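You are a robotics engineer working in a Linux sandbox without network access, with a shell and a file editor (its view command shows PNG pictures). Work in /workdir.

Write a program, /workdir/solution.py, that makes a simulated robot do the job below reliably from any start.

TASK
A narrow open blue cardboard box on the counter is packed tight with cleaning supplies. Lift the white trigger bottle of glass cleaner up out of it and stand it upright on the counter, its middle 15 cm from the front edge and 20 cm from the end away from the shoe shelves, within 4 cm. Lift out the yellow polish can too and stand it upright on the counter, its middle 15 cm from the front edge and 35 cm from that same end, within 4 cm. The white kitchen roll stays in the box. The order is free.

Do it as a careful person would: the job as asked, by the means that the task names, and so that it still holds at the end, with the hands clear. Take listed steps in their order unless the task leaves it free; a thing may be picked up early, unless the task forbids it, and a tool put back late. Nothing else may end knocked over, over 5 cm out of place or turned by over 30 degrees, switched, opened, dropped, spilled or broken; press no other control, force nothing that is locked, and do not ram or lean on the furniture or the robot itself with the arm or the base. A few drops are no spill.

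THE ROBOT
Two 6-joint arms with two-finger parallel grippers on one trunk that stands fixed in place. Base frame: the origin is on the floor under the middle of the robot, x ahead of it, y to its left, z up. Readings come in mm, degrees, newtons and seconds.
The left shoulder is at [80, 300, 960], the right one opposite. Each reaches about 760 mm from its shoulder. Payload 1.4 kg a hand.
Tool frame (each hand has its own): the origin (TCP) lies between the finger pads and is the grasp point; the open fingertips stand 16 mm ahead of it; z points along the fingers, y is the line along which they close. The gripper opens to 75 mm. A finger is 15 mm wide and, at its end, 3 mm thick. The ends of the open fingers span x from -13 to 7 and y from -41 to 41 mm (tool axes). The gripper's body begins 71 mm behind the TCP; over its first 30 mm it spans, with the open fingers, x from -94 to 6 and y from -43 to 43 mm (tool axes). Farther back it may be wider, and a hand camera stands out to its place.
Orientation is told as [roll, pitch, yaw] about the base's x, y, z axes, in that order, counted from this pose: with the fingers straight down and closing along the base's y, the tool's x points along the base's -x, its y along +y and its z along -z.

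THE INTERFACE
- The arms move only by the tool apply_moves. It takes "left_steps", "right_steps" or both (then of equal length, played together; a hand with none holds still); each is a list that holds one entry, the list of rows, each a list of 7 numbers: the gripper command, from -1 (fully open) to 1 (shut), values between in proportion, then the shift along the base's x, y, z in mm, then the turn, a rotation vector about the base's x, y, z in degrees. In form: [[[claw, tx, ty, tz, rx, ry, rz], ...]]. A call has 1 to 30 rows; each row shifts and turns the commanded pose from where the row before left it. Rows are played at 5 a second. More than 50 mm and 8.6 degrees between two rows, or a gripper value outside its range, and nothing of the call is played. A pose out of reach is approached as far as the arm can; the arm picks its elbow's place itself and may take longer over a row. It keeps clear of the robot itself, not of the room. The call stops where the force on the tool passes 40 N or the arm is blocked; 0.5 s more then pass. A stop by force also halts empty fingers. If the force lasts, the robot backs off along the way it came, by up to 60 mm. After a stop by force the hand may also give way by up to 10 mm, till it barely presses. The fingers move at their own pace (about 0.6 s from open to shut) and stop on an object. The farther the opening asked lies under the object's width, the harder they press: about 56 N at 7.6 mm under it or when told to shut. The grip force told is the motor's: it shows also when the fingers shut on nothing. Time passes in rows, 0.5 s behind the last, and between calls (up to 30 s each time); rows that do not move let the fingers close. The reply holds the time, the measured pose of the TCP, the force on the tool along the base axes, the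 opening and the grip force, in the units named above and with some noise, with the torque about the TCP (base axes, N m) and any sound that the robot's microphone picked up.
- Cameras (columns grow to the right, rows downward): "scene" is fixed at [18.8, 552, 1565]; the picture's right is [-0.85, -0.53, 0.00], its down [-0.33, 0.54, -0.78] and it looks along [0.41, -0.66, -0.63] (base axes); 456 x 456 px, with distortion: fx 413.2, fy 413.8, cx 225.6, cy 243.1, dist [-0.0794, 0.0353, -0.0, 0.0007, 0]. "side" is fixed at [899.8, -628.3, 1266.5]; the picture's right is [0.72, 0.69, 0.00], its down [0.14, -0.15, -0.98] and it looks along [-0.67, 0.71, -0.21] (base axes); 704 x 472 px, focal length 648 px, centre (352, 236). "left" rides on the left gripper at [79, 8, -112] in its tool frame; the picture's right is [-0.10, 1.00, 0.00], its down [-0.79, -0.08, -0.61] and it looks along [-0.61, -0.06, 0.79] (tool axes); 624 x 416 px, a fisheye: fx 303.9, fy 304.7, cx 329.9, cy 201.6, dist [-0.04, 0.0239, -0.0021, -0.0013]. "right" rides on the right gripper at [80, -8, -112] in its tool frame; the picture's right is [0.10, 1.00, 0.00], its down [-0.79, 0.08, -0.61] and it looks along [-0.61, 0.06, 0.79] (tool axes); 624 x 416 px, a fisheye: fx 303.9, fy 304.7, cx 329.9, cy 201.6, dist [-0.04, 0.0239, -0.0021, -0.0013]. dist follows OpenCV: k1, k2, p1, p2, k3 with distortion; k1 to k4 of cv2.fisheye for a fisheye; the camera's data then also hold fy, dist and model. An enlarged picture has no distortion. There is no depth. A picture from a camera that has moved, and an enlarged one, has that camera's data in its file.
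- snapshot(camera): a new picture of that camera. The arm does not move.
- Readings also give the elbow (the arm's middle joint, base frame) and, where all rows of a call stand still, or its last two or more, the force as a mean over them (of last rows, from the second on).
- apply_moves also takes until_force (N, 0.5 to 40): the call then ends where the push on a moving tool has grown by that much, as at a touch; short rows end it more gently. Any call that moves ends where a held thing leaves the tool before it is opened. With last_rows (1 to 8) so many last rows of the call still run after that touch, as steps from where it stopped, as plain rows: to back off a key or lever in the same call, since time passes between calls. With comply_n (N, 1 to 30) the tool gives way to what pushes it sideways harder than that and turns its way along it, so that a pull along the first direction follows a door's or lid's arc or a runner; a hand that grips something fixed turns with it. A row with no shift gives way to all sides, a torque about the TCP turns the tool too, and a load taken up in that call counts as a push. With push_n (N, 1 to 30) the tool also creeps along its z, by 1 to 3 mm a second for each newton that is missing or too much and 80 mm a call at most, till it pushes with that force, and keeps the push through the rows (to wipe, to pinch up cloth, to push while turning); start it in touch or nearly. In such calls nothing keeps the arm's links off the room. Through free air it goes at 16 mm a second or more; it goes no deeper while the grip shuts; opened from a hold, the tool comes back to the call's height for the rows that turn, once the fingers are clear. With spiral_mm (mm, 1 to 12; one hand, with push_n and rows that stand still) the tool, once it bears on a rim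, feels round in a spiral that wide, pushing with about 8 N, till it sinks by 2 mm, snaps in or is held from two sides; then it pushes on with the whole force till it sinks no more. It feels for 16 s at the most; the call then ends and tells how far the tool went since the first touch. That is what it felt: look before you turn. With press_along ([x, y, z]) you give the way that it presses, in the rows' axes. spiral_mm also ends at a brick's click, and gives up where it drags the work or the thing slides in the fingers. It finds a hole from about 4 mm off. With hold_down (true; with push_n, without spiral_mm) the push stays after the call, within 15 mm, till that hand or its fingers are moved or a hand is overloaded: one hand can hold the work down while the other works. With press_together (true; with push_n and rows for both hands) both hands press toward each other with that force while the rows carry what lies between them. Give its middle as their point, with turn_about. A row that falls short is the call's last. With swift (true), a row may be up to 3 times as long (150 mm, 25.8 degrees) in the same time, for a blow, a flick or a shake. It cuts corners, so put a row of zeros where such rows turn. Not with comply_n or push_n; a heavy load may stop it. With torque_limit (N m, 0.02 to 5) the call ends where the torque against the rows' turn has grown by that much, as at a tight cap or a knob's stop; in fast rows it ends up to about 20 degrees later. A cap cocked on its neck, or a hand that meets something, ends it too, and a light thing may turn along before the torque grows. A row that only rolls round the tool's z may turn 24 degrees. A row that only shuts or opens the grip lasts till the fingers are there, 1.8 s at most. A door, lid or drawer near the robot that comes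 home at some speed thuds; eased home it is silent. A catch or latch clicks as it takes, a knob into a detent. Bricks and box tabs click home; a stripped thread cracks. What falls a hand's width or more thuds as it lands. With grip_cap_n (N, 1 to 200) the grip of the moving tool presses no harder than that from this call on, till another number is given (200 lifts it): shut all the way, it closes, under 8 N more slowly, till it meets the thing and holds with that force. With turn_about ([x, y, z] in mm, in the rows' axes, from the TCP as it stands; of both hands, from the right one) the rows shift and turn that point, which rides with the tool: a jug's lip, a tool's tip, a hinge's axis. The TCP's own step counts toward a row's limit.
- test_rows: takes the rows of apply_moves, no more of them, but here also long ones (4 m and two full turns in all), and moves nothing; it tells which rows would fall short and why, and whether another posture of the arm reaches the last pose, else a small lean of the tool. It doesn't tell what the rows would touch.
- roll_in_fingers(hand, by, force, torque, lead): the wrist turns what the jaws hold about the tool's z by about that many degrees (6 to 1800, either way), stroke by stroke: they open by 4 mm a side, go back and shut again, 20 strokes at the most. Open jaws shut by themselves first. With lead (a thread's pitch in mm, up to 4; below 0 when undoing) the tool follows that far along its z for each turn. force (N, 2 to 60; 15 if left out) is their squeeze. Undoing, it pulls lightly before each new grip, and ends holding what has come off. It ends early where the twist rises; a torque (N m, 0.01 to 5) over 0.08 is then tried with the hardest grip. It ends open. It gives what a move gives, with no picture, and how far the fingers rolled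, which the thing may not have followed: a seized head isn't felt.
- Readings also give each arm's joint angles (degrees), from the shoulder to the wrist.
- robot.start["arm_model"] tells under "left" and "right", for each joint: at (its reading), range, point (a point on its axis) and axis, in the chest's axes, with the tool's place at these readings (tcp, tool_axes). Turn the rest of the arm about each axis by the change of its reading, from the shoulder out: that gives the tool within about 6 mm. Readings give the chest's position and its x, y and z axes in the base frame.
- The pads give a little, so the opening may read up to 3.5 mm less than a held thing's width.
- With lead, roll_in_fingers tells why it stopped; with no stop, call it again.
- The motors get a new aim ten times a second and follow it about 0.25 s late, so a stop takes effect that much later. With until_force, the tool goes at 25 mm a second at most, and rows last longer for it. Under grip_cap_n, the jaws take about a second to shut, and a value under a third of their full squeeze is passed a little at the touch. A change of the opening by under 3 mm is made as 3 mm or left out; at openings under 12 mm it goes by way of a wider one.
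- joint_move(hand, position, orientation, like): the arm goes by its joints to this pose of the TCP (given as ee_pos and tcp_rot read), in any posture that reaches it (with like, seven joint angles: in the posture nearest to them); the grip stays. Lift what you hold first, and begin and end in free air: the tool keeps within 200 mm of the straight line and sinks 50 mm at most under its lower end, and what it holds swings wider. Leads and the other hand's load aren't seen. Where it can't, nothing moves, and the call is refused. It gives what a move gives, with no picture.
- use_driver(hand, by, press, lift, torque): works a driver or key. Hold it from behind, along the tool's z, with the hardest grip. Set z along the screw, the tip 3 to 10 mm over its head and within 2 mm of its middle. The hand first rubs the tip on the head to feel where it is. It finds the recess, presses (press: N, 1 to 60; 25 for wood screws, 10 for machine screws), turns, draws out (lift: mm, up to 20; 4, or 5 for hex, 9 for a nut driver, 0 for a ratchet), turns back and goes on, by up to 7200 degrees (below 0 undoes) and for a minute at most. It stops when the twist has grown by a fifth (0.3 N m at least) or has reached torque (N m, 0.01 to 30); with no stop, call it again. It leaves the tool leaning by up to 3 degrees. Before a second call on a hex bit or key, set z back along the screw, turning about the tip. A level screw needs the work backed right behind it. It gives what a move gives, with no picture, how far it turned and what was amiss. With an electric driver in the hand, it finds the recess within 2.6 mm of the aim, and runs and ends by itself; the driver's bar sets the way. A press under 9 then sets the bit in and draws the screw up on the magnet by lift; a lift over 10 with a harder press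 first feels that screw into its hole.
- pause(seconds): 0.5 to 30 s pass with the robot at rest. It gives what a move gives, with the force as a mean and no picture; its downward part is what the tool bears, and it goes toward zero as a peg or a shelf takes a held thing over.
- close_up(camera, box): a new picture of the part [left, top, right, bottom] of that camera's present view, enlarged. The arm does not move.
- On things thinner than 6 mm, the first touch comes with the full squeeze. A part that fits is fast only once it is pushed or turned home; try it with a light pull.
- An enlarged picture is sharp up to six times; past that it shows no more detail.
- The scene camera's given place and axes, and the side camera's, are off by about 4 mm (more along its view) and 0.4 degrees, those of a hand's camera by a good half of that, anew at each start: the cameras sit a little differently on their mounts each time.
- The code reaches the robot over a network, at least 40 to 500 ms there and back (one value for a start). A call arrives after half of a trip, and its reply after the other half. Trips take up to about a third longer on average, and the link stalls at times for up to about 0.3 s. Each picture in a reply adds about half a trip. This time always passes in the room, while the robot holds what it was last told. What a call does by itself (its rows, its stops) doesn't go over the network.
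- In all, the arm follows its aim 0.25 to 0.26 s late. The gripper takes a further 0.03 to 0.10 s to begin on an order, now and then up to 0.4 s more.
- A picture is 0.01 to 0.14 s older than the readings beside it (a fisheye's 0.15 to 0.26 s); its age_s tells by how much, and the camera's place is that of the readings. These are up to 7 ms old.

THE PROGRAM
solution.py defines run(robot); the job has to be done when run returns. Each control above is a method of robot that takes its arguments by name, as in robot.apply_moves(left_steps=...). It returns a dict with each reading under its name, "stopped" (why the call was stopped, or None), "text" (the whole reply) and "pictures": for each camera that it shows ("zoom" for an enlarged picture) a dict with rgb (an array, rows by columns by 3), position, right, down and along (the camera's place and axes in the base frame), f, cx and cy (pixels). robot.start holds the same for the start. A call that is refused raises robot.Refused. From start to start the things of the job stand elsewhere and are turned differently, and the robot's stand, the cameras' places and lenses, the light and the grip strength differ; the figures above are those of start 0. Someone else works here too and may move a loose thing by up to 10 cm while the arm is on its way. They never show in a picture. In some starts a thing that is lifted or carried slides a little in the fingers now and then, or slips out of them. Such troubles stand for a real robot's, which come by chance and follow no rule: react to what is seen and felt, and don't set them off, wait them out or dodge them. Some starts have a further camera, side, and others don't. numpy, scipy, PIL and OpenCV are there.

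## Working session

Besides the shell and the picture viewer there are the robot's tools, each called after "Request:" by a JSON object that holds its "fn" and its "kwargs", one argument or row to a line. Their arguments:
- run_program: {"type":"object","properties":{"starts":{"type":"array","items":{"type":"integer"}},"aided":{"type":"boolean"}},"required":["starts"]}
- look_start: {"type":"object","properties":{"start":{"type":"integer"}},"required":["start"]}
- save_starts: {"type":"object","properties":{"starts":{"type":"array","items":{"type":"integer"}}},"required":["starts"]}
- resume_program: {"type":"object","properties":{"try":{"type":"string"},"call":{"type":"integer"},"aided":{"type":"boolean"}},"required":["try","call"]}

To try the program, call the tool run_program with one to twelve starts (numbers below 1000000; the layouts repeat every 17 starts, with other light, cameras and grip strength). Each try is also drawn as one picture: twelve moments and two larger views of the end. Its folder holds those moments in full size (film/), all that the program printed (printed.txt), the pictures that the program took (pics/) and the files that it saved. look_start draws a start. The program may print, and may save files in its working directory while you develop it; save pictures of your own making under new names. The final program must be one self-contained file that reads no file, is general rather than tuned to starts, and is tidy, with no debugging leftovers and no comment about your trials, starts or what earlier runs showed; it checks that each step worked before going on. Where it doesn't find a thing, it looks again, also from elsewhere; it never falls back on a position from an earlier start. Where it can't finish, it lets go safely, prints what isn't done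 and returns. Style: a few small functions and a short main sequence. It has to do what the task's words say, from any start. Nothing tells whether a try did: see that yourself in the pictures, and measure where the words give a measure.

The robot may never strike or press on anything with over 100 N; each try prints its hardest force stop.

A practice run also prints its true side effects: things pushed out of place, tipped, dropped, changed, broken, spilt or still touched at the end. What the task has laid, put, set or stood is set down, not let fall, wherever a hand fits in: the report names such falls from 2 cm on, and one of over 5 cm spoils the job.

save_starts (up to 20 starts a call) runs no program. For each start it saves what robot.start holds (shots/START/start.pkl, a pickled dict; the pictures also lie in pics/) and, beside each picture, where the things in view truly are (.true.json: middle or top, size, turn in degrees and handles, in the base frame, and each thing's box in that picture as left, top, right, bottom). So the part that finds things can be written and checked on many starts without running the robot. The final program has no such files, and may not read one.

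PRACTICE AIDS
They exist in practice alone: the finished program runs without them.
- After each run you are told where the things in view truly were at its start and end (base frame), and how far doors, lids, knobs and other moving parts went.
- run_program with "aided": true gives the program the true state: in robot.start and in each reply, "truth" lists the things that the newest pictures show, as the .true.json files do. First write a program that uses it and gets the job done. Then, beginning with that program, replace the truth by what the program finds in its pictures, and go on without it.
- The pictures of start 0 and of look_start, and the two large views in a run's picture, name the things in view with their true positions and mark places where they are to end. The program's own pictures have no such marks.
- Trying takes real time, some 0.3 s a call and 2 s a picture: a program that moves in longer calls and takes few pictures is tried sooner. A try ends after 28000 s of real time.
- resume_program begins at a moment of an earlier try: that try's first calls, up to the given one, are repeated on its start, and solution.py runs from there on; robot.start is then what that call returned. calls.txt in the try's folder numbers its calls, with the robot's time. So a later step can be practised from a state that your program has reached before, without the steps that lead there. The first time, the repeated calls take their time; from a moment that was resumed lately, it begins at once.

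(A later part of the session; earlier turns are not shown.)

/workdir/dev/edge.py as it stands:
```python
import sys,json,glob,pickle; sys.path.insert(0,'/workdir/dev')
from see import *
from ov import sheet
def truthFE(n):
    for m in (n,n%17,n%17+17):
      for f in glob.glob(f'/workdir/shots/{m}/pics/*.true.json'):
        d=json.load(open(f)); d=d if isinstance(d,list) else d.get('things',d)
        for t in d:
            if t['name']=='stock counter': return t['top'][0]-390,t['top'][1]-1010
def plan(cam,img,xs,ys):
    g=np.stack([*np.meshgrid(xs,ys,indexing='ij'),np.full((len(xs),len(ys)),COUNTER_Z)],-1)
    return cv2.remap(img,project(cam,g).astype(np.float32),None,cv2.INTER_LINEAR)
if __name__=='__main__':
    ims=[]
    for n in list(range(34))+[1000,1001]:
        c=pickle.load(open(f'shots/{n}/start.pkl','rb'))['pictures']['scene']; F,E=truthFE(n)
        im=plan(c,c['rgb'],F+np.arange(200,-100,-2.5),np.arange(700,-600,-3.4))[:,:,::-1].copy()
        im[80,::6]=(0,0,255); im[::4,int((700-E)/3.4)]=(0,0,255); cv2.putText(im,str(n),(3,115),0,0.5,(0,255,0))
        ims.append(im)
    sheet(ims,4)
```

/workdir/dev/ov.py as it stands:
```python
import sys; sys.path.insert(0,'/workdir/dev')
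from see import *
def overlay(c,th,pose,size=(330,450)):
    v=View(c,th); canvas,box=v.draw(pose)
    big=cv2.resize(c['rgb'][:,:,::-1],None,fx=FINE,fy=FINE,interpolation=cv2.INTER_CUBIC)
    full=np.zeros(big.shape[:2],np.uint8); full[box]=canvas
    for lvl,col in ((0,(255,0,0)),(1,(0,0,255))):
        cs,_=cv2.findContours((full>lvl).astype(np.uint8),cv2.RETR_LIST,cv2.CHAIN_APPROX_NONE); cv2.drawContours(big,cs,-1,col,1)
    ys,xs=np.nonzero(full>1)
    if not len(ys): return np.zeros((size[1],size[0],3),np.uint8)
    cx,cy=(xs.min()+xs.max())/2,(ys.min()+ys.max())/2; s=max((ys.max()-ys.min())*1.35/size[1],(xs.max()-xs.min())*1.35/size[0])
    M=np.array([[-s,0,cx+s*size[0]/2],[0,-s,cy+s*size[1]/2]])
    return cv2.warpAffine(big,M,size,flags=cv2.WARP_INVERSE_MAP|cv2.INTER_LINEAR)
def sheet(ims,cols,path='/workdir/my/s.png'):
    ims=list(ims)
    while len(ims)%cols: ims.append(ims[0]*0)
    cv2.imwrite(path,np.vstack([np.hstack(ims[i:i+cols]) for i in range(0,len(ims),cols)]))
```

Request:
{"fn": "run_program", "kwargs": {
  "starts": [102,103,104,105,106,107,108,109,110,111,112,113]
}}

```text
start 102: the program ran to its end; ended at 293 s after 241 calls; force stops 0; side effects: none; picture: runs/024_start102/film.png
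truly, at the start (base frame, mm): glass cleaner bottle middle [497.0, 37.0, 1029.0], turned 0.0 degrees; stock counter top [760.0, 510.0, 890.0], turned -90.0 degrees; furniture polish can middle [486.0, -37.0, 991.0], turned 172.0 degrees; kitchen roll middle [500.0, 136.0, 1009.0], turned -90.0 degrees; dune sandal box middle [500.0, 52.0, 937.0], turned 0.0 degrees; top care unit drawer middle [601.0, -170.0, 761.0], slid to 0.0 (shut 0.0, open 465.0); lid middle [486.0, -37.0, 1084.0], turned 172.0 degrees; glass cleaner bottle trigger middle [461.0, 37.0, 1119.0], turned to -0.0 degrees (shut 0.0, open 20.0); shoe gauge middle [695.0, 230.0, 910.0], turned -90.0 degrees; dust cloth middle [705.0, -395.0, 893.0], its own corners [[639.0, -341.0, 891.0], [638.0, -346.0, 893.0], [641.0, -346.0, 894.0], [645.0, -341.0, 896.0]], 27% lying open; right stock cupboard door middle [409.0, 328.0, 479.0], turned to 0.0 degrees (shut 0.0, open 108.0); second care unit drawer middle [601.0, -170.0, 610.0], slid to 0.0 (shut 0.0, open 465.0); new hold card middle [725.0, -210.0, 890.0], turned -86.0 degrees; crepe suede brush middle [700.0, -105.0, 905.0], turned -6.0 degrees
truly, at the end (base frame, mm): glass cleaner bottle middle [512.0, -298.0, 1025.0], turned 1.0 degrees; stock counter top [760.0, 510.0, 890.0], turned -90.0 degrees; furniture polish can middle [520.0, -149.0, 987.0], turned 171.0 degrees; kitchen roll middle [501.0, 136.0, 1009.0], turned -90.0 degrees; glass cleaner bottle trigger middle [476.0, -298.0, 1115.0], turned to -0.0 degrees (shut 0.0, open 20.0); lid middle [520.0, -149.0, 1080.0], turned 171.0 degrees; dune sandal box middle [500.0, 52.0, 937.0], turned 0.0 degrees
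truly, parts that move: top care unit drawer slides from 0 (shut) to 465 (open) mm: 0 at the start, 0 to 0 on the way, 0 at the end; glass cleaner bottle trigger turns from 0 (shut) to 20 (open) degrees: -0 at the start, -0 to -0 on the way, -0 at the end; right stock cupboard door turns from 0 (shut) to 108 (open) degrees: 0 at the start, 0 to 0 on the way, 0 at the end; second care unit drawer slides from 0 (shut) to 465 (open) mm: 0 at the start, 0 to 0 on the way, 0 at the end; parcel scale tare button slides from 0 (shut) to 2 (open) mm: -0 at the start, -0 to -0 on the way, -0 at the end; gauge slider slides from 0 (shut) to 100 (open) mm: -0 at the start, -0 to -0 on the way, -0 at the end; scanner trigger slides from 0 (shut) to 5 (open) mm: -0 at the start, -0 to -0 on the way, -0 at the end

start 103: the program ran to its end; ended at 235 s after 253 calls; force stops 0; side effects: none; picture: runs/024_start103/film.png
truly, at the start (base frame, mm): glass cleaner bottle middle [497.0, 142.0, 1029.0], turned 0.0 degrees; stock counter top [760.0, 510.0, 890.0], turned -90.0 degrees; furniture polish can middle [493.0, 39.0, 991.0], turned 120.0 degrees; kitchen roll middle [500.0, 241.0, 1009.0], turned -90.0 degrees; dune sandal box middle [500.0, 157.0, 937.0], turned 0.0 degrees; glass cleaner bottle trigger middle [461.0, 142.0, 1119.0], turned to -0.0 degrees (shut 0.0, open 20.0); top care unit drawer middle [601.0, -170.0, 761.0], slid to 0.0 (shut 0.0, open 465.0); lid middle [493.0, 39.0, 1084.0], turned 120.0 degrees; shoe gauge middle [695.0, 230.0, 910.0], turned -90.0 degrees; dust cloth middle [705.0, -395.0, 893.0], its own corners [[639.0, -341.0, 891.0], [638.0, -346.0, 893.0], [641.0, -346.0, 894.0], [645.0, -341.0, 896.0]],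 27% lying open; right stock cupboard door middle [409.0, 328.0, 479.0], turned to 0.0 degrees (shut 0.0, open 108.0); second care unit drawer middle [601.0, -170.0, 610.0], slid to 0.0 (shut 0.0, open 465.0); new hold card middle [725.0, -210.0, 890.0], turned -86.0 degrees; crepe suede brush middle [700.0, -105.0, 905.0], turned -6.0 degrees
truly, at the end (base frame, mm): glass cleaner bottle middle [523.0, -293.0, 1025.0], turned 0.0 degrees; stock counter top [760.0, 510.0, 890.0], turned -90.0 degrees; furniture polish can middle [534.0, -146.0, 987.0], turned 120.0 degrees; kitchen roll middle [500.0, 239.0, 1009.0], turned -90.0 degrees; glass cleaner bottle trigger middle [486.0, -293.0, 1115.0], turned to -0.0 degrees (shut 0.0, open 20.0); lid middle [534.0, -146.0, 1080.0], turned 120.0 degrees; dune sandal box middle [501.0, 155.0, 937.0], turned 0.0 degrees
truly, parts that move: glass cleaner bottle trigger turns from 0 (shut) to 20 (open) degrees: -0 at the start, -0 to -0 on the way, -0 at the end; top care unit drawer slides from 0 (shut) to 465 (open) mm: 0 at the start, 0 to 0 on the way, 0 at the end; right stock cupboard door turns from 0 (shut) to 108 (open) degrees: 0 at the start, 0 to 0 on the way, 0 at the end; second care unit drawer slides from 0 (shut) to 465 (open) mm: 0 at the start, 0 to 0 on the way, 0 at the end; parcel scale tare button slides from 0 (shut) to 2 (open) mm: -0 at the start, -0 to -0 on the way, -0 at the end; gauge slider slides from 0 (shut) to 100 (open) mm: -0 at the start, -0 to -0 on the way, -0 at the end; scanner trigger slides from 0 (shut) to 5 (open) mm: -0 at the start, -0 to -0 on the way, -0 at the end; printer power switch turns from -12 (shut) to 12 (open) degrees: 12 at the start, 12 to 12 on the way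, 12 at the end

start 104: the program ran to its end; ended at 265 s after 250 calls; force stops 0; side effects: none; picture: runs/024_start104/film.png
truly, at the start (base frame, mm): glass cleaner bottle middle [497.0, 171.0, 1029.0], turned 0.0 degrees; stock counter top [760.0, 560.0, 890.0], turned -90.0 degrees; furniture polish can middle [483.0, 93.0, 991.0], turned 22.0 degrees; kitchen roll middle [500.0, 270.0, 1009.0], turned -90.0 degrees; dune sandal box middle [500.0, 186.0, 937.0], turned 0.0 degrees; glass cleaner bottle trigger middle [461.0, 171.0, 1119.0], turned to -0.0 degrees (shut 0.0, open 20.0); top care unit drawer middle [601.0, -120.0, 761.0], slid to 0.0 (shut 0.0, open 465.0); lid middle [483.0, 93.0, 1084.0], turned 22.0 degrees; dust cloth middle [705.0, -345.0, 893.0], its own corners [[639.0, -291.0, 891.0], [638.0, -296.0, 893.0], [641.0, -296.0, 894.0], [645.0, -291.0, 896.0]], 27% lying open; shoe gauge middle [695.0, 280.0, 910.0], turned -90.0 degrees; right stock cupboard door middle [409.0, 378.0, 479.0], turned to 0.0 degrees (shut 0.0, open 108.0); new hold card middle [725.0, -160.0, 890.0], turned -86.0 degrees; second care unit drawer middle [601.0, -120.0, 610.0], slid to 0.0 (shut 0.0, open 465.0)
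truly, at the end (base frame, mm): glass cleaner bottle middle [509.0, -246.0, 1025.0], turned 0.0 degrees; furniture polish can middle [523.0, -102.0, 987.0], turned 14.0 degrees; kitchen roll middle [500.0, 270.0, 1009.0], turned -90.0 degrees; glass cleaner bottle trigger middle [472.0, -246.0, 1115.0], turned to -0.0 degrees (shut 0.0, open 20.0); dune sandal box middle [500.0, 186.0, 937.0], turned 0.0 degrees; lid middle [523.0, -102.0, 1080.0], turned 14.0 degrees
truly, parts that move: glass cleaner bottle trigger turns from 0 (shut) to 20 (open) degrees: -0 at the start, -0 to -0 on the way, -0 at the end; top care unit drawer slides from 0 (shut) to 465 (open) mm: 0 at the start, 0 to 0 on the way, 0 at the end; right stock cupboard door turns from 0 (shut) to 108 (open) degrees: 0 at the start, 0 to 0 on the way, 0 at the end; second care unit drawer slides from 0 (shut) to 465 (open) mm: 0 at the start, 0 to 0 on the way, 0 at the end; parcel scale tare button slides from 0 (shut) to 2 (open) mm: -0 at the start, -0 to -0 on the way, -0 at the end; gauge slider slides from 0 (shut) to 100 (open) mm: -0 at the start, -0 to -0 on the way, -0 at the end; scanner trigger slides from 0 (shut) to 5 (open) mm: -0 at the start, -0 to -0 on the way, -0 at the end; printer power switch turns from -12 (shut) to 12 (open) degrees: 12 at the start, 12 to 12 on the way, 12 at the end

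start 105: the program ran to its end; ended at 352 s after 304 calls; force stops 0; side effects: none; picture: runs/024_start105/film.png
truly, at the start (base frame, mm): glass cleaner bottle middle [497.0, 159.0, 1029.0], turned 0.0 degrees; stock counter top [760.0, 510.0, 890.0], turned -90.0 degrees; furniture polish can middle [472.0, 59.0, 991.0], turned -128.0 degrees; kitchen roll middle [500.0, 258.0, 1009.0], turned -90.0 degrees; dune sandal box middle [500.0, 174.0, 937.0], turned 0.0 degrees; top care unit drawer middle [601.0, -170.0, 761.0], slid to 0.0 (shut 0.0, open 465.0); glass cleaner bottle trigger middle [461.0, 159.0, 1119.0], turned to -0.0 degrees (shut 0.0, open 20.0); dust cloth middle [705.0, -395.0, 893.0], its own corners [[639.0, -341.0, 891.0], [638.0, -346.0, 893.0], [641.0, -346.0, 894.0], [645.0, -341.0, 896.0]], 27% lying open; lid middle [472.0, 59.0, 1084.0], turned -128.0 degrees; second care unit drawer middle [601.0, -170.0, 610.0], slid to 0.0 (shut 0.0, open 465.0); shoe gauge middle [695.0, 230.0, 910.0], turned -90.0 degrees; right stock cupboard door middle [409.0, 328.0, 479.0], turned to 0.0 degrees (shut 0.0, open 108.0); new hold card middle [725.0, -210.0, 890.0], turned -86.0 degrees; crepe suede brush middle [700.0, -105.0, 905.0], turned -6.0 degrees
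truly, at the end (base frame, mm): glass cleaner bottle middle [508.0, -298.0, 1025.0], turned 2.0 degrees; furniture polish can middle [520.0, -150.0, 987.0], turned -128.0 degrees; kitchen roll middle [500.0, 258.0, 1009.0], turned -90.0 degrees; glass cleaner bottle trigger middle [472.0, -299.0, 1115.0], turned to -0.0 degrees (shut 0.0, open 20.0); lid middle [520.0, -150.0, 1080.0], turned -128.0 degrees; dune sandal box middle [500.0, 174.0, 937.0], turned 0.0 degrees
truly, parts that move: top care unit drawer slides from 0 (shut) to 465 (open) mm: 0 at the start, 0 to 0 on the way, 0 at the end; glass cleaner bottle trigger turns from 0 (shut) to 20 (open) degrees: -0 at the start, -0 to -0 on the way, -0 at the end; second care unit drawer slides from 0 (shut) to 465 (open) mm: 0 at the start, 0 to 0 on the way, 0 at the end; right stock cupboard door turns from 0 (shut) to 108 (open) degrees: 0 at the start, 0 to 0 on the way, 0 at the end; parcel scale tare button slides from 0 (shut) to 2 (open) mm: -0 at the start, -0 to -0 on the way, -0 at the end; gauge slider slides from 0 (shut) to 100 (open) mm: -0 at the start, -0 to -0 on the way, -0 at the end; scanner trigger slides from 0 (shut) to 5 (open) mm: -0 at the start, -0 to -0 on the way, -0 at the end; printer power switch turns from -12 (shut) to 12 (open) degrees: 12 at the start, 12 to 12 on the way, 12 at the end

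start 106: the program ran to its end; ended at 354 s after 312 calls; force stops 0; side effects: none; picture: runs/024_start106/film.png
truly, at the start (base frame, mm): glass cleaner bottle middle [448.0, 251.0, 1029.0], turned 0.0 degrees; stock counter top [710.0, 560.0, 890.0], turned -90.0 degrees; furniture polish can middle [461.0, 171.0, 991.0], turned -28.0 degrees; kitchen roll middle [450.0, 350.0, 1009.0], turned -90.0 degrees; glass cleaner bottle trigger middle [411.0, 251.0, 1119.0], turned to -0.0 degrees (shut 0.0, open 20.0); dune sandal box middle [450.0, 266.0, 937.0], turned 0.0 degrees; top care unit drawer middle [551.0, -120.0, 761.0], slid to 0.0 (shut 0.0, open 465.0); dust cloth middle [655.0, -345.0, 893.0], its own corners [[589.0, -291.0, 891.0], [588.0, -296.0, 893.0], [591.0, -296.0, 894.0], [595.0, -291.0, 896.0]], 27% lying open; lid middle [461.0, 171.0, 1084.0], turned -28.0 degrees; new hold card middle [675.0, -160.0, 890.0], turned -86.0 degrees; second care unit drawer middle [551.0, -120.0, 610.0], slid to 0.0 (shut 0.0, open 465.0); crepe suede brush middle [650.0, -55.0, 905.0], turned -6.0 degrees; foam applicator middle [650.0, 35.0, 903.0]
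truly, at the end (base frame, mm): glass cleaner bottle middle [454.0, -245.0, 1025.0], turned 4.0 degrees; stock counter top [710.0, 560.0, 890.0], turned -90.0 degrees; furniture polish can middle [465.0, -102.0, 987.0], turned -29.0 degrees; kitchen roll middle [450.0, 350.0, 1009.0], turned -90.0 degrees; glass cleaner bottle trigger middle [418.0, -248.0, 1115.0], turned to -0.0 degrees (shut 0.0, open 20.0); dune sandal box middle [450.0, 266.0, 937.0], turned 0.0 degrees; lid middle [465.0, -102.0, 1080.0], turned -29.0 degrees; dust cloth middle [655.0, -345.0, 893.0], its own corners [[589.0, -291.0, 891.0], [588.0, -296.0, 893.0], [591.0, -296.0, 894.0], [595.0, -291.0, 896.0]], 27% lying open; shoe gauge middle [645.0, 280.0, 910.0], turned -90.0 degrees
truly, parts that move: glass cleaner bottle trigger turns from 0 (shut) to 20 (open) degrees: -0 at the start, -0 to -0 on the way, -0 at the end; top care unit drawer slides from 0 (shut) to 465 (open) mm: 0 at the start, 0 to 0 on the way, 0 at the end; second care unit drawer slides from 0 (shut) to 465 (open) mm: 0 at the start, 0 to 0 on the way, 0 at the end; parcel scale tare button slides from 0 (shut) to 2 (open) mm: -0 at the start, -0 to -0 on the way, -0 at the end; gauge slider slides from 0 (shut) to 100 (open) mm: -0 at the start, -0 to -0 on the way, -0 at the end; scanner trigger slides from 0 (shut) to 5 (open) mm: -0 at the start, -0 to -0 on the way, -0 at the end; printer power switch turns from -12 (shut) to 12 (open) degrees: 12 at the start, 12 to 12 on the way, 12 at the end; print key slides from 0 (shut) to 3 (open) mm: -0 at the start, -0 to -0 on the way, -0 at the end

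start 107: the program ran to its end; ended at 304 s after 264 calls; force stops 0; side effects: none; picture: runs/024_start107/film.png
truly, at the start (base frame, mm): glass cleaner bottle middle [498.0, 320.0, 1029.0], turned 0.0 degrees; furniture polish can middle [517.0, 223.0, 991.0], turned -84.0 degrees; kitchen roll middle [500.0, 419.0, 1009.0], turned -90.0 degrees; dune sandal box middle [500.0, 335.0, 937.0], turned 0.0 degrees; glass cleaner bottle trigger middle [461.0, 320.0, 1119.0], turned to -0.0 degrees (shut 0.0, open 20.0); lid middle [517.0, 223.0, 1084.0], turned -84.0 degrees; top care unit drawer middle [601.0, -120.0, 761.0], slid to 0.0 (shut 0.0, open 465.0); shoe gauge middle [695.0, 280.0, 910.0], turned -90.0 degrees; dust cloth middle [705.0, -345.0, 893.0], its own corners [[639.0, -291.0, 891.0], [638.0, -296.0, 893.0], [641.0, -296.0, 894.0], [645.0, -291.0, 896.0]], 27% lying open; right stock cupboard door middle [409.0, 378.0, 479.0], turned to 0.0 degrees (shut 0.0, open 108.0); new hold card middle [725.0, -160.0, 890.0], turned -86.0 degrees; second care unit drawer middle [601.0, -120.0, 610.0], slid to 0.0 (shut 0.0, open 465.0); gauge slider middle [715.0, 122.0, 915.0], slid to -0.0 (shut 0.0, open 100.0)
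truly, at the end (base frame, mm): glass cleaner bottle middle [527.0, -241.0, 1025.0], turned -4.0 degrees; furniture polish can middle [515.0, -100.0, 987.0], turned -93.0 degrees; kitchen roll middle [500.0, 419.0, 1009.0], turned -90.0 degrees; glass cleaner bottle trigger middle [491.0, -239.0, 1115.0], turned to -0.0 degrees (shut 0.0, open 20.0); dune sandal box middle [500.0, 335.0, 937.0], turned 0.0 degrees; lid middle [515.0, -100.0, 1080.0], turned -93.0 degrees
truly, parts that move: glass cleaner bottle trigger turns from 0 (shut) to 20 (open) degrees: -0 at the start, -0 to -0 on the way, -0 at the end; top care unit drawer slides from 0 (shut) to 465 (open) mm: 0 at the start, 0 to 0 on the way, 0 at the end; right stock cupboard door turns from 0 (shut) to 108 (open) degrees: 0 at the start, 0 to 0 on the way, 0 at the end; second care unit drawer slides from 0 (shut) to 465 (open) mm: 0 at the start, 0 to 0 on the way, 0 at the end; gauge slider slides from 0 (shut) to 100 (open) mm: -0 at the start, -0 to -0 on the way, -0 at the end; parcel scale tare button slides from 0 (shut) to 2 (open) mm: -0 at the start, -0 to -0 on the way, -0 at the end; print key slides from 0 (shut) to 3 (open) mm: -0 at the start, -0 to -0 on the way, -0 at the end; printer power switch turns from -12 (shut) to 12 (open) degrees: 12 at the start, 12 to 12 on the way, 12 at the end

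start 108: the program ran to its end; ended at 268 s after 268 calls; force stops 0; side effects: none; picture: runs/024_start108/film.png
truly, at the start (base frame, mm): glass cleaner bottle middle [498.0, 264.0, 1029.0], turned 0.0 degrees; stock counter top [760.0, 510.0, 890.0], turned -90.0 degrees; furniture polish can middle [526.0, 171.0, 991.0], turned 157.0 degrees; kitchen roll middle [500.0, 363.0, 1009.0], turned -90.0 degrees; dune sandal box middle [500.0, 279.0, 937.0], turned 0.0 degrees; glass cleaner bottle trigger middle [461.0, 264.0, 1119.0], turned to -0.0 degrees (shut 0.0, open 20.0); lid middle [526.0, 171.0, 1084.0], turned 157.0 degrees; top care unit drawer middle [601.0, -170.0, 761.0], slid to 0.0 (shut 0.0, open 465.0); shoe gauge middle [695.0, 230.0, 910.0], turned -90.0 degrees; dust cloth middle [705.0, -395.0, 893.0], its own corners [[639.0, -341.0, 891.0], [638.0, -346.0, 893.0], [641.0, -346.0, 894.0], [645.0, -341.0, 896.0]], 27% lying open; right stock cupboard door middle [409.0, 328.0, 479.0], turned to 0.0 degrees (shut 0.0, open 108.0); second care unit drawer middle [601.0, -170.0, 610.0], slid to 0.0 (shut 0.0, open 465.0); new hold card middle [725.0, -210.0, 890.0], turned -86.0 degrees; crepe suede brush middle [700.0, -105.0, 905.0], turned -6.0 degrees
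truly, at the end (base frame, mm): glass cleaner bottle middle [505.0, -295.0, 1025.0], turned 0.0 degrees; stock counter top [760.0, 510.0, 890.0], turned -90.0 degrees; furniture polish can middle [517.0, -145.0, 987.0], turned 147.0 degrees; kitchen roll middle [500.0, 363.0, 1009.0], turned -90.0 degrees; glass cleaner bottle trigger middle [468.0, -295.0, 1115.0], turned to -0.0 degrees (shut 0.0, open 20.0); lid middle [517.0, -145.0, 1080.0], turned 147.0 degrees; dune sandal box middle [500.0, 279.0, 937.0], turned 0.0 degrees
truly, parts that move: glass cleaner bottle trigger turns from 0 (shut) to 20 (open) degrees: -0 at the start, -0 to -0 on the way, -0 at the end; top care unit drawer slides from 0 (shut) to 465 (open) mm: 0 at the start, 0 to 0 on the way, 0 at the end; right stock cupboard door turns from 0 (shut) to 108 (open) degrees: 0 at the start, 0 to 0 on the way, 0 at the end; second care unit drawer slides from 0 (shut) to 465 (open) mm: 0 at the start, 0 to 0 on the way, 0 at the end; parcel scale tare button slides from 0 (shut) to 2 (open) mm: -0 at the start, -0 to -0 on the way, -0 at the end; gauge slider slides from 0 (shut) to 100 (open) mm: -0 at the start, -0 to -0 on the way, -0 at the end; print key slides from 0 (shut) to 3 (open) mm: -0 at the start, -0 to -0 on the way, -0 at the end; printer power switch turns from -12 (shut) to 12 (open) degrees: 12 at the start, 12 to 12 on the way, 12 at the end

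start 109: the program ran to its end; ended at 252 s after 258 calls; force stops 0; side effects: none; picture: runs/024_start109/film.png
truly, at the start (base frame, mm): glass cleaner bottle middle [498.0, 257.0, 1029.0], turned 0.0 degrees; stock counter top [760.0, 560.0, 890.0], turned -90.0 degrees; furniture polish can middle [519.0, 180.0, 991.0], turned 108.0 degrees; kitchen roll middle [500.0, 356.0, 1009.0], turned -90.0 degrees; dune sandal box middle [500.0, 272.0, 937.0], turned 0.0 degrees; glass cleaner bottle trigger middle [461.0, 257.0, 1119.0], turned to -0.0 degrees (shut 0.0, open 20.0); lid middle [519.0, 180.0, 1084.0], turned 108.0 degrees; top care unit drawer middle [601.0, -120.0, 761.0], slid to 0.0 (shut 0.0, open 465.0); dust cloth middle [705.0, -345.0, 893.0], its own corners [[639.0, -291.0, 891.0], [638.0, -296.0, 893.0], [641.0, -296.0, 894.0], [645.0, -291.0, 896.0]], 27% lying open; shoe gauge middle [695.0, 280.0, 910.0], turned -90.0 degrees; gauge slider middle [715.0, 122.0, 915.0], slid to -0.0 (shut 0.0, open 100.0); new hold card middle [725.0, -160.0, 890.0], turned -86.0 degrees; second care unit drawer middle [601.0, -120.0, 610.0], slid to 0.0 (shut 0.0, open 465.0); right stock cupboard door middle [409.0, 378.0, 479.0], turned to 0.0 degrees (shut 0.0, open 108.0)
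truly, at the end (base frame, mm): glass cleaner bottle middle [523.0, -246.0, 1025.0], turned -1.0 degrees; stock counter top [760.0, 560.0, 890.0], turned -90.0 degrees; furniture polish can middle [526.0, -103.0, 987.0], turned 112.0 degrees; kitchen roll middle [500.0, 356.0, 1009.0], turned -90.0 degrees; glass cleaner bottle trigger middle [487.0, -245.0, 1115.0], turned to -0.0 degrees (shut 0.0, open 20.0); dune sandal box middle [500.0, 272.0, 937.0], turned 0.0 degrees; lid middle [526.0, -103.0, 1080.0], turned 112.0 degrees
truly, parts that move: glass cleaner bottle trigger turns from 0 (shut) to 20 (open) degrees: -0 at the start, -0 to -0 on the way, -0 at the end; top care unit drawer slides from 0 (shut) to 465 (open) mm: 0 at the start, 0 to 0 on the way, 0 at the end; gauge slider slides from 0 (shut) to 100 (open) mm: -0 at the start, -0 to -0 on the way, -0 at the end; second care unit drawer slides from 0 (shut) to 465 (open) mm: 0 at the start, 0 to 0 on the way, 0 at the end; right stock cupboard door turns from 0 (shut) to 108 (open) degrees: 0 at the start, 0 to 0 on the way, 0 at the end; parcel scale tare button slides from 0 (shut) to 2 (open) mm: -0 at the start, -0 to -0 on the way, -0 at the end; scanner trigger slides from 0 (shut) to 5 (open) mm: -0 at the start, -0 to -0 on the way, -0 at the end; printer power switch turns from -12 (shut) to 12 (open) degrees: 12 at the start, 12 to 12 on the way, 12 at the end

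start 110: the program ran to its end; ended at 322 s after 251 calls; force stops 0; side effects: none; picture: runs/024_start110/film.png
truly, at the start (base frame, mm): glass cleaner bottle middle [562.0, 235.0, 1029.0], turned 0.0 degrees; stock counter top [860.0, 660.0, 890.0], turned -90.0 degrees; furniture polish can middle [583.0, 136.0, 991.0], turned 159.0 degrees; kitchen roll middle [564.0, 334.0, 1009.0], turned -90.0 degrees; dune sandal box middle [564.0, 250.0, 937.0], turned 0.0 degrees; glass cleaner bottle trigger middle [525.0, 235.0, 1119.0], turned to -0.0 degrees (shut 0.0, open 20.0); lid middle [583.0, 136.0, 1084.0], turned 159.0 degrees; dust cloth middle [805.0, -245.0, 893.0], its own corners [[739.0, -191.0, 891.0], [738.0, -196.0, 893.0], [741.0, -196.0, 894.0], [745.0, -191.0, 896.0]], 27% lying open; top care unit drawer middle [701.0, -20.0, 761.0], slid to 0.0 (shut 0.0, open 465.0)
truly, at the end (base frame, mm): glass cleaner bottle middle [602.0, -142.0, 1025.0], turned 0.0 degrees; furniture polish can middle [604.0, 8.0, 987.0], turned 160.0 degrees; kitchen roll middle [567.0, 333.0, 1009.0], turned -86.0 degrees; dune sandal box middle [564.0, 250.0, 937.0], turned 0.0 degrees; glass cleaner bottle trigger middle [565.0, -141.0, 1115.0], turned to -0.0 degrees (shut 0.0, open 20.0)
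truly, parts that move: glass cleaner bottle trigger turns from 0 (shut) to 20 (open) degrees: -0 at the start, -0 to -0 on the way, -0 at the end; top care unit drawer slides from 0 (shut) to 465 (open) mm: 0 at the start, 0 to 0 on the way, 0 at the end; parcel scale tare button slides from 0 (shut) to 2 (open) mm: -0 at the start, -0 to -0 on the way, -0 at the end; gauge slider slides from 0 (shut) to 100 (open) mm: -0 at the start, -0 to -0 on the way, -0 at the end; scanner trigger slides from 0 (shut) to 5 (open) mm: -0 at the start, -0 to -0 on the way, -0 at the end; second care unit drawer slides from 0 (shut) to 465 (open) mm: 0 at the start, 0 to 0 on the way, 0 at the end

start 111: the program ran to its end; ended at 314 s after 285 calls; force stops 0; side effects: none; picture: runs/024_start111/film.png
truly, at the start (base frame, mm): glass cleaner bottle middle [438.0, 185.0, 1029.0], turned 0.0 degrees; furniture polish can middle [428.0, 98.0, 991.0], turned 112.0 degrees; kitchen roll middle [440.0, 284.0, 1009.0], turned -90.0 degrees; glass cleaner bottle trigger middle [401.0, 185.0, 1119.0], turned to -0.0 degrees (shut 0.0, open 20.0); dune sandal box middle [440.0, 200.0, 937.0], turned 0.0 degrees; dust cloth middle [705.0, -295.0, 893.0], its own corners [[639.0, -241.0, 891.0], [638.0, -246.0, 893.0], [641.0, -246.0, 894.0], [645.0, -241.0, 896.0]], 27% lying open; top care unit drawer middle [601.0, -70.0, 761.0], slid to 0.0 (shut 0.0, open 465.0); lid middle [428.0, 98.0, 1084.0], turned 112.0 degrees
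truly, at the end (base frame, mm): glass cleaner bottle middle [513.0, -185.0, 1025.0], turned -2.0 degrees; furniture polish can middle [521.0, -34.0, 987.0], turned 116.0 degrees; kitchen roll middle [440.0, 284.0, 1009.0], turned -89.0 degrees; glass cleaner bottle trigger middle [476.0, -183.0, 1115.0], turned to -0.0 degrees (shut 0.0, open 20.0); dune sandal box middle [440.0, 200.0, 937.0], turned 0.0 degrees; lid middle [521.0, -34.0, 1080.0], turned 116.0 degrees
truly, parts that move: glass cleaner bottle trigger turns from 0 (shut) to 20 (open) degrees: -0 at the start, -0 to -0 on the way, -0 at the end; top care unit drawer slides from 0 (shut) to 465 (open) mm: 0 at the start, 0 to 0 on the way, 0 at the end; parcel scale tare button slides from 0 (shut) to 2 (open) mm: -0 at the start, -0 to -0 on the way, -0 at the end; gauge slider slides from 0 (shut) to 100 (open) mm: -0 at the start, -0 to -0 on the way, -0 at the end; second care unit drawer slides from 0 (shut) to 465 (open) mm: 0 at the start, 0 to 0 on the way, 0 at the end

start 112: the program ran to its end; ended at 400 s after 373 calls; force stops 0; side effects: none; picture: runs/024_start112/film.png
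truly, at the start (base frame, mm): glass cleaner bottle middle [597.0, 182.0, 1029.0], turned 0.0 degrees; stock counter top [860.0, 560.0, 890.0], turned -90.0 degrees; furniture polish can middle [571.0, 98.0, 991.0], turned -50.0 degrees; kitchen roll middle [596.0, 286.0, 1009.0], turned 6.0 degrees; dune sandal box middle [598.0, 199.0, 937.0], turned 0.0 degrees; glass cleaner bottle trigger middle [561.0, 182.0, 1119.0], turned to -0.0 degrees (shut 0.0, open 20.0); top care unit drawer middle [701.0, -120.0, 761.0], slid to 0.0 (shut 0.0, open 465.0); lid middle [571.0, 98.0, 1084.0], turned -50.0 degrees; dust cloth middle [805.0, -345.0, 893.0], its own corners [[739.0, -291.0, 891.0], [738.0, -296.0, 893.0], [741.0, -296.0, 894.0], [745.0, -291.0, 896.0]], 27% lying open; second care unit drawer middle [701.0, -120.0, 610.0], slid to 0.0 (shut 0.0, open 465.0); new hold card middle [825.0, -160.0, 890.0], turned -86.0 degrees
truly, at the end (base frame, mm): glass cleaner bottle middle [609.0, -249.0, 1025.0], turned 0.0 degrees; furniture polish can middle [623.0, -107.0, 987.0], turned -46.0 degrees; kitchen roll middle [590.0, 287.0, 1009.0], turned 2.0 degrees; glass cleaner bottle trigger middle [572.0, -250.0, 1115.0], turned to -0.0 degrees (shut 0.0, open 20.0); dune sandal box middle [586.0, 201.0, 937.0], turned -4.0 degrees; lid middle [623.0, -107.0, 1080.0], turned -46.0 degrees
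truly, parts that move: glass cleaner bottle trigger turns from 0 (shut) to 20 (open) degrees: -0 at the start, -0 to -0 on the way, -0 at the end; top care unit drawer slides from 0 (shut) to 465 (open) mm: 0 at the start, 0 to 0 on the way, 0 at the end; second care unit drawer slides from 0 (shut) to 465 (open) mm: 0 at the start, 0 to 0 on the way, 0 at the end; parcel scale tare button slides from 0 (shut) to 2 (open) mm: -0 at the start, -0 to -0 on the way, -0 at the end; gauge slider slides from 0 (shut) to 100 (open) mm: -0 at the start, -0 to -0 on the way, -0 at the end; scanner trigger slides from 0 (shut) to 5 (open) mm: -0 at the start, -0 to -0 on the way, -0 at the end; printer power switch turns from -12 (shut) to 12 (open) degrees: 12 at the start, 12 to 12 on the way, 12 at the end

start 113: the program ran to its end; ended at 325 s after 338 calls; force stops 0; side effects: none; picture: runs/024_start113/film.png
truly, at the start (base frame, mm): glass cleaner bottle middle [597.0, 182.0, 1029.0], turned 0.0 degrees; stock counter top [860.0, 560.0, 890.0], turned -90.0 degrees; furniture polish can middle [579.0, 81.0, 991.0], turned -1.0 degrees; kitchen roll middle [600.0, 281.0, 1009.0], turned -90.0 degrees; dune sandal box middle [600.0, 197.0, 937.0], turned 0.0 degrees; glass cleaner bottle trigger middle [561.0, 182.0, 1119.0], turned to -0.0 degrees (shut 0.0, open 20.0); lid middle [579.0, 81.0, 1084.0], turned -1.0 degrees; top care unit drawer middle [701.0, -120.0, 761.0], slid to 0.0 (shut 0.0, open 465.0); shoe gauge middle [795.0, 280.0, 910.0], turned -90.0 degrees; dust cloth middle [805.0, -345.0, 893.0], its own corners [[739.0, -291.0, 891.0], [738.0, -296.0, 893.0], [741.0, -296.0, 894.0], [745.0, -291.0, 896.0]], 27%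 lying open; right stock cupboard door middle [509.0, 378.0, 479.0], turned to 0.0 degrees (shut 0.0, open 108.0); second care unit drawer middle [701.0, -120.0, 610.0], slid to 0.0 (shut 0.0, open 465.0); new hold card middle [825.0, -160.0, 890.0], turned -86.0 degrees
truly, at the end (base frame, mm): glass cleaner bottle middle [612.0, -244.0, 1025.0], turned -1.0 degrees; furniture polish can middle [621.0, -91.0, 987.0], turned -7.0 degrees; kitchen roll middle [600.0, 281.0, 1009.0], turned -90.0 degrees; glass cleaner bottle trigger middle [575.0, -244.0, 1115.0], turned to -0.0 degrees (shut 0.0, open 20.0); dune sandal box middle [600.0, 197.0, 937.0], turned 0.0 degrees
truly, parts that move: glass cleaner bottle trigger turns from 0 (shut) to 20 (open) degrees: -0 at the start, -0 to -0 on the way, -0 at the end; top care unit drawer slides from 0 (shut) to 465 (open) mm: 0 at the start, 0 to 0 on the way, 0 at the end; right stock cupboard door turns from 0 (shut) to 108 (open) degrees: 0 at the start, 0 to 0 on the way, 0 at the end; second care unit drawer slides from 0 (shut) to 465 (open) mm: 0 at the start, 0 to 0 on the way, 0 at the end; parcel scale tare button slides from 0 (shut) to 2 (open) mm: -0 at the start, -0 to -0 on the way, -0 at the end; gauge slider slides from 0 (shut) to 100 (open) mm: -0 at the start, -0 to -0 on the way, -0 at the end; scanner trigger slides from 0 (shut) to 5 (open) mm: -0 at the start, -0 to -0 on the way, -0 at the end; printer power switch turns from -12 (shut) to 12 (open) degrees: 12 at the start, 12 to 12 on the way, 12 at the end
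```

```bash
cd /workdir && python - <<'E'
import sys,numpy as np
sys.path.insert(0,'dev')
from edge import truthFE
R={102:((512,-298),(520,-149)),103:((523,-293),(534,-146)),104:((509,-246),(523,-102)),105:((508,-298),(520,-150)),106:((454,-245),(465,-102)),107:((527,-241),(515,-100)),108:((505,-295),(517,-145)),109:((523,-246),(526,-103)),110:((602,-142),(604,8)),111:((513,-185),(521,-34)),112:((609,-249),(623,-107)),113:((612,-244),(621,-91))}
for n,(b,c) in R.items():
    F,E=truthFE(n%17)
    print(n,'%.0f %.0f'%(np.hypot(b[0]-F-150,b[1]-E-200),np.hypot(c[0]-F-150,c[1]-E-350)))
E
for d in runs/024_start*; do echo $d $(wc -c < $d/printed.txt) left-tool: $(grep -ci "left the tool" $d/calls.txt); done; head -30 runs/024_start112/calls.txt | cut -c1-200; ls runs/024_start112 runs/024_start112/film
```

```text
102 8 1
103 8 15
104 12 4
105 12 0
106 17 5
107 11 5
108 16 6
109 5 7
110 20 18
111 17 16
112 11 8
113 10 9
runs/024_start102 0 left-tool: 0
runs/024_start103 0 left-tool: 0
runs/024_start104 0 left-tool: 0
runs/024_start105 0 left-tool: 0
runs/024_start106 0 left-tool: 0
runs/024_start107 0 left-tool: 0
runs/024_start108 0 left-tool: 0
runs/024_start109 0 left-tool: 0
runs/024_start110 0 left-tool: 0
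runs/024_start111 0 left-tool: 0
runs/024_start112 0 left-tool: 0
runs/024_start113 0 left-tool: 0
1 1.8 s apply_moves
2 3.9 s apply_moves
3 6.5 s apply_moves
4 8.2 s apply_moves
5 9.3 s pause
6 9.4 s snapshot
7 12.4 s apply_moves
8 13.6 s pause
9 13.7 s snapshot
10 16.8 s apply_moves
11 19.1 s apply_moves
12 20.2 s pause
13 20.4 s snapshot
14 23.0 s apply_moves
15 25.9 s apply_moves
16 27.0 s pause
17 27.2 s snapshot
18 28.4 s apply_moves
19 29.6 s pause
20 29.7 s snapshot
21 31.2 s apply_moves
22 32.3 s pause
23 32.5 s snapshot
24 33.9 s apply_moves
25 35.1 s pause
26 35.2 s snapshot
27 37.5 s apply_moves
28 38.6 s apply_moves
29 40.9 s apply_moves
30 42.0 s pause
runs/024_start112:
calls.txt
film
film.png
pics
printed.txt
solution.py

runs/024_start112/film:
00_0s.png
01_26s.png
02_48s.png
03_70s.png
04_93s.png
05_115s.png
06_143s.png
07_179s.png
08_223s.png
09_278s.png
10_342s.png
11_400s.png
```

View /workdir/runs/024_start112/film.png

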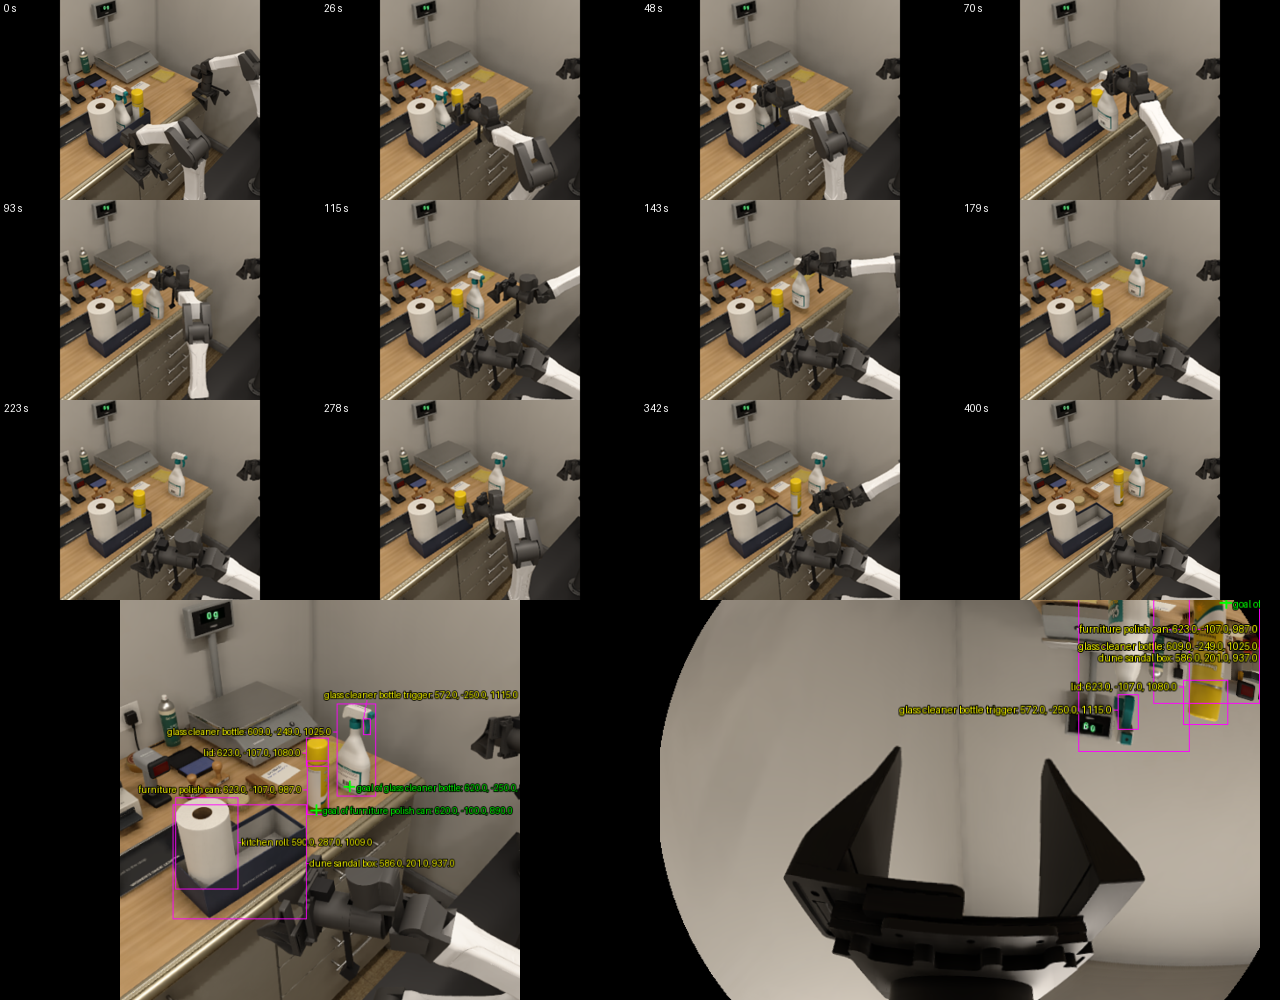

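```bash
cd /workdir && cp solution.py dev/final_v1.py && cat dev/src.py dev/wrap.py > solution.py && for d in runs/024_start*; do echo $d $(awk '{print $4}' $d/calls.txt | python -c "
import sys
c=sys.stdin.read().split(); n=0; prev=False; k=0
# count grips: runs of joint_move separated by apply_moves
for x in c:
    if x=='joint_move' and not prev: n+=1; prev=True
    if x=='apply_moves': prev=False
print('grips',n)"); done
```

```text
runs/024_start102 grips 3
runs/024_start103 grips 3
runs/024_start104 grips 3
runs/024_start105 grips 4
runs/024_start106 grips 5
runs/024_start107 grips 3
runs/024_start108 grips 3
runs/024_start109 grips 3
runs/024_start110 grips 3
runs/024_start111 grips 4
runs/024_start112 grips 6
runs/024_start113 grips 5
```

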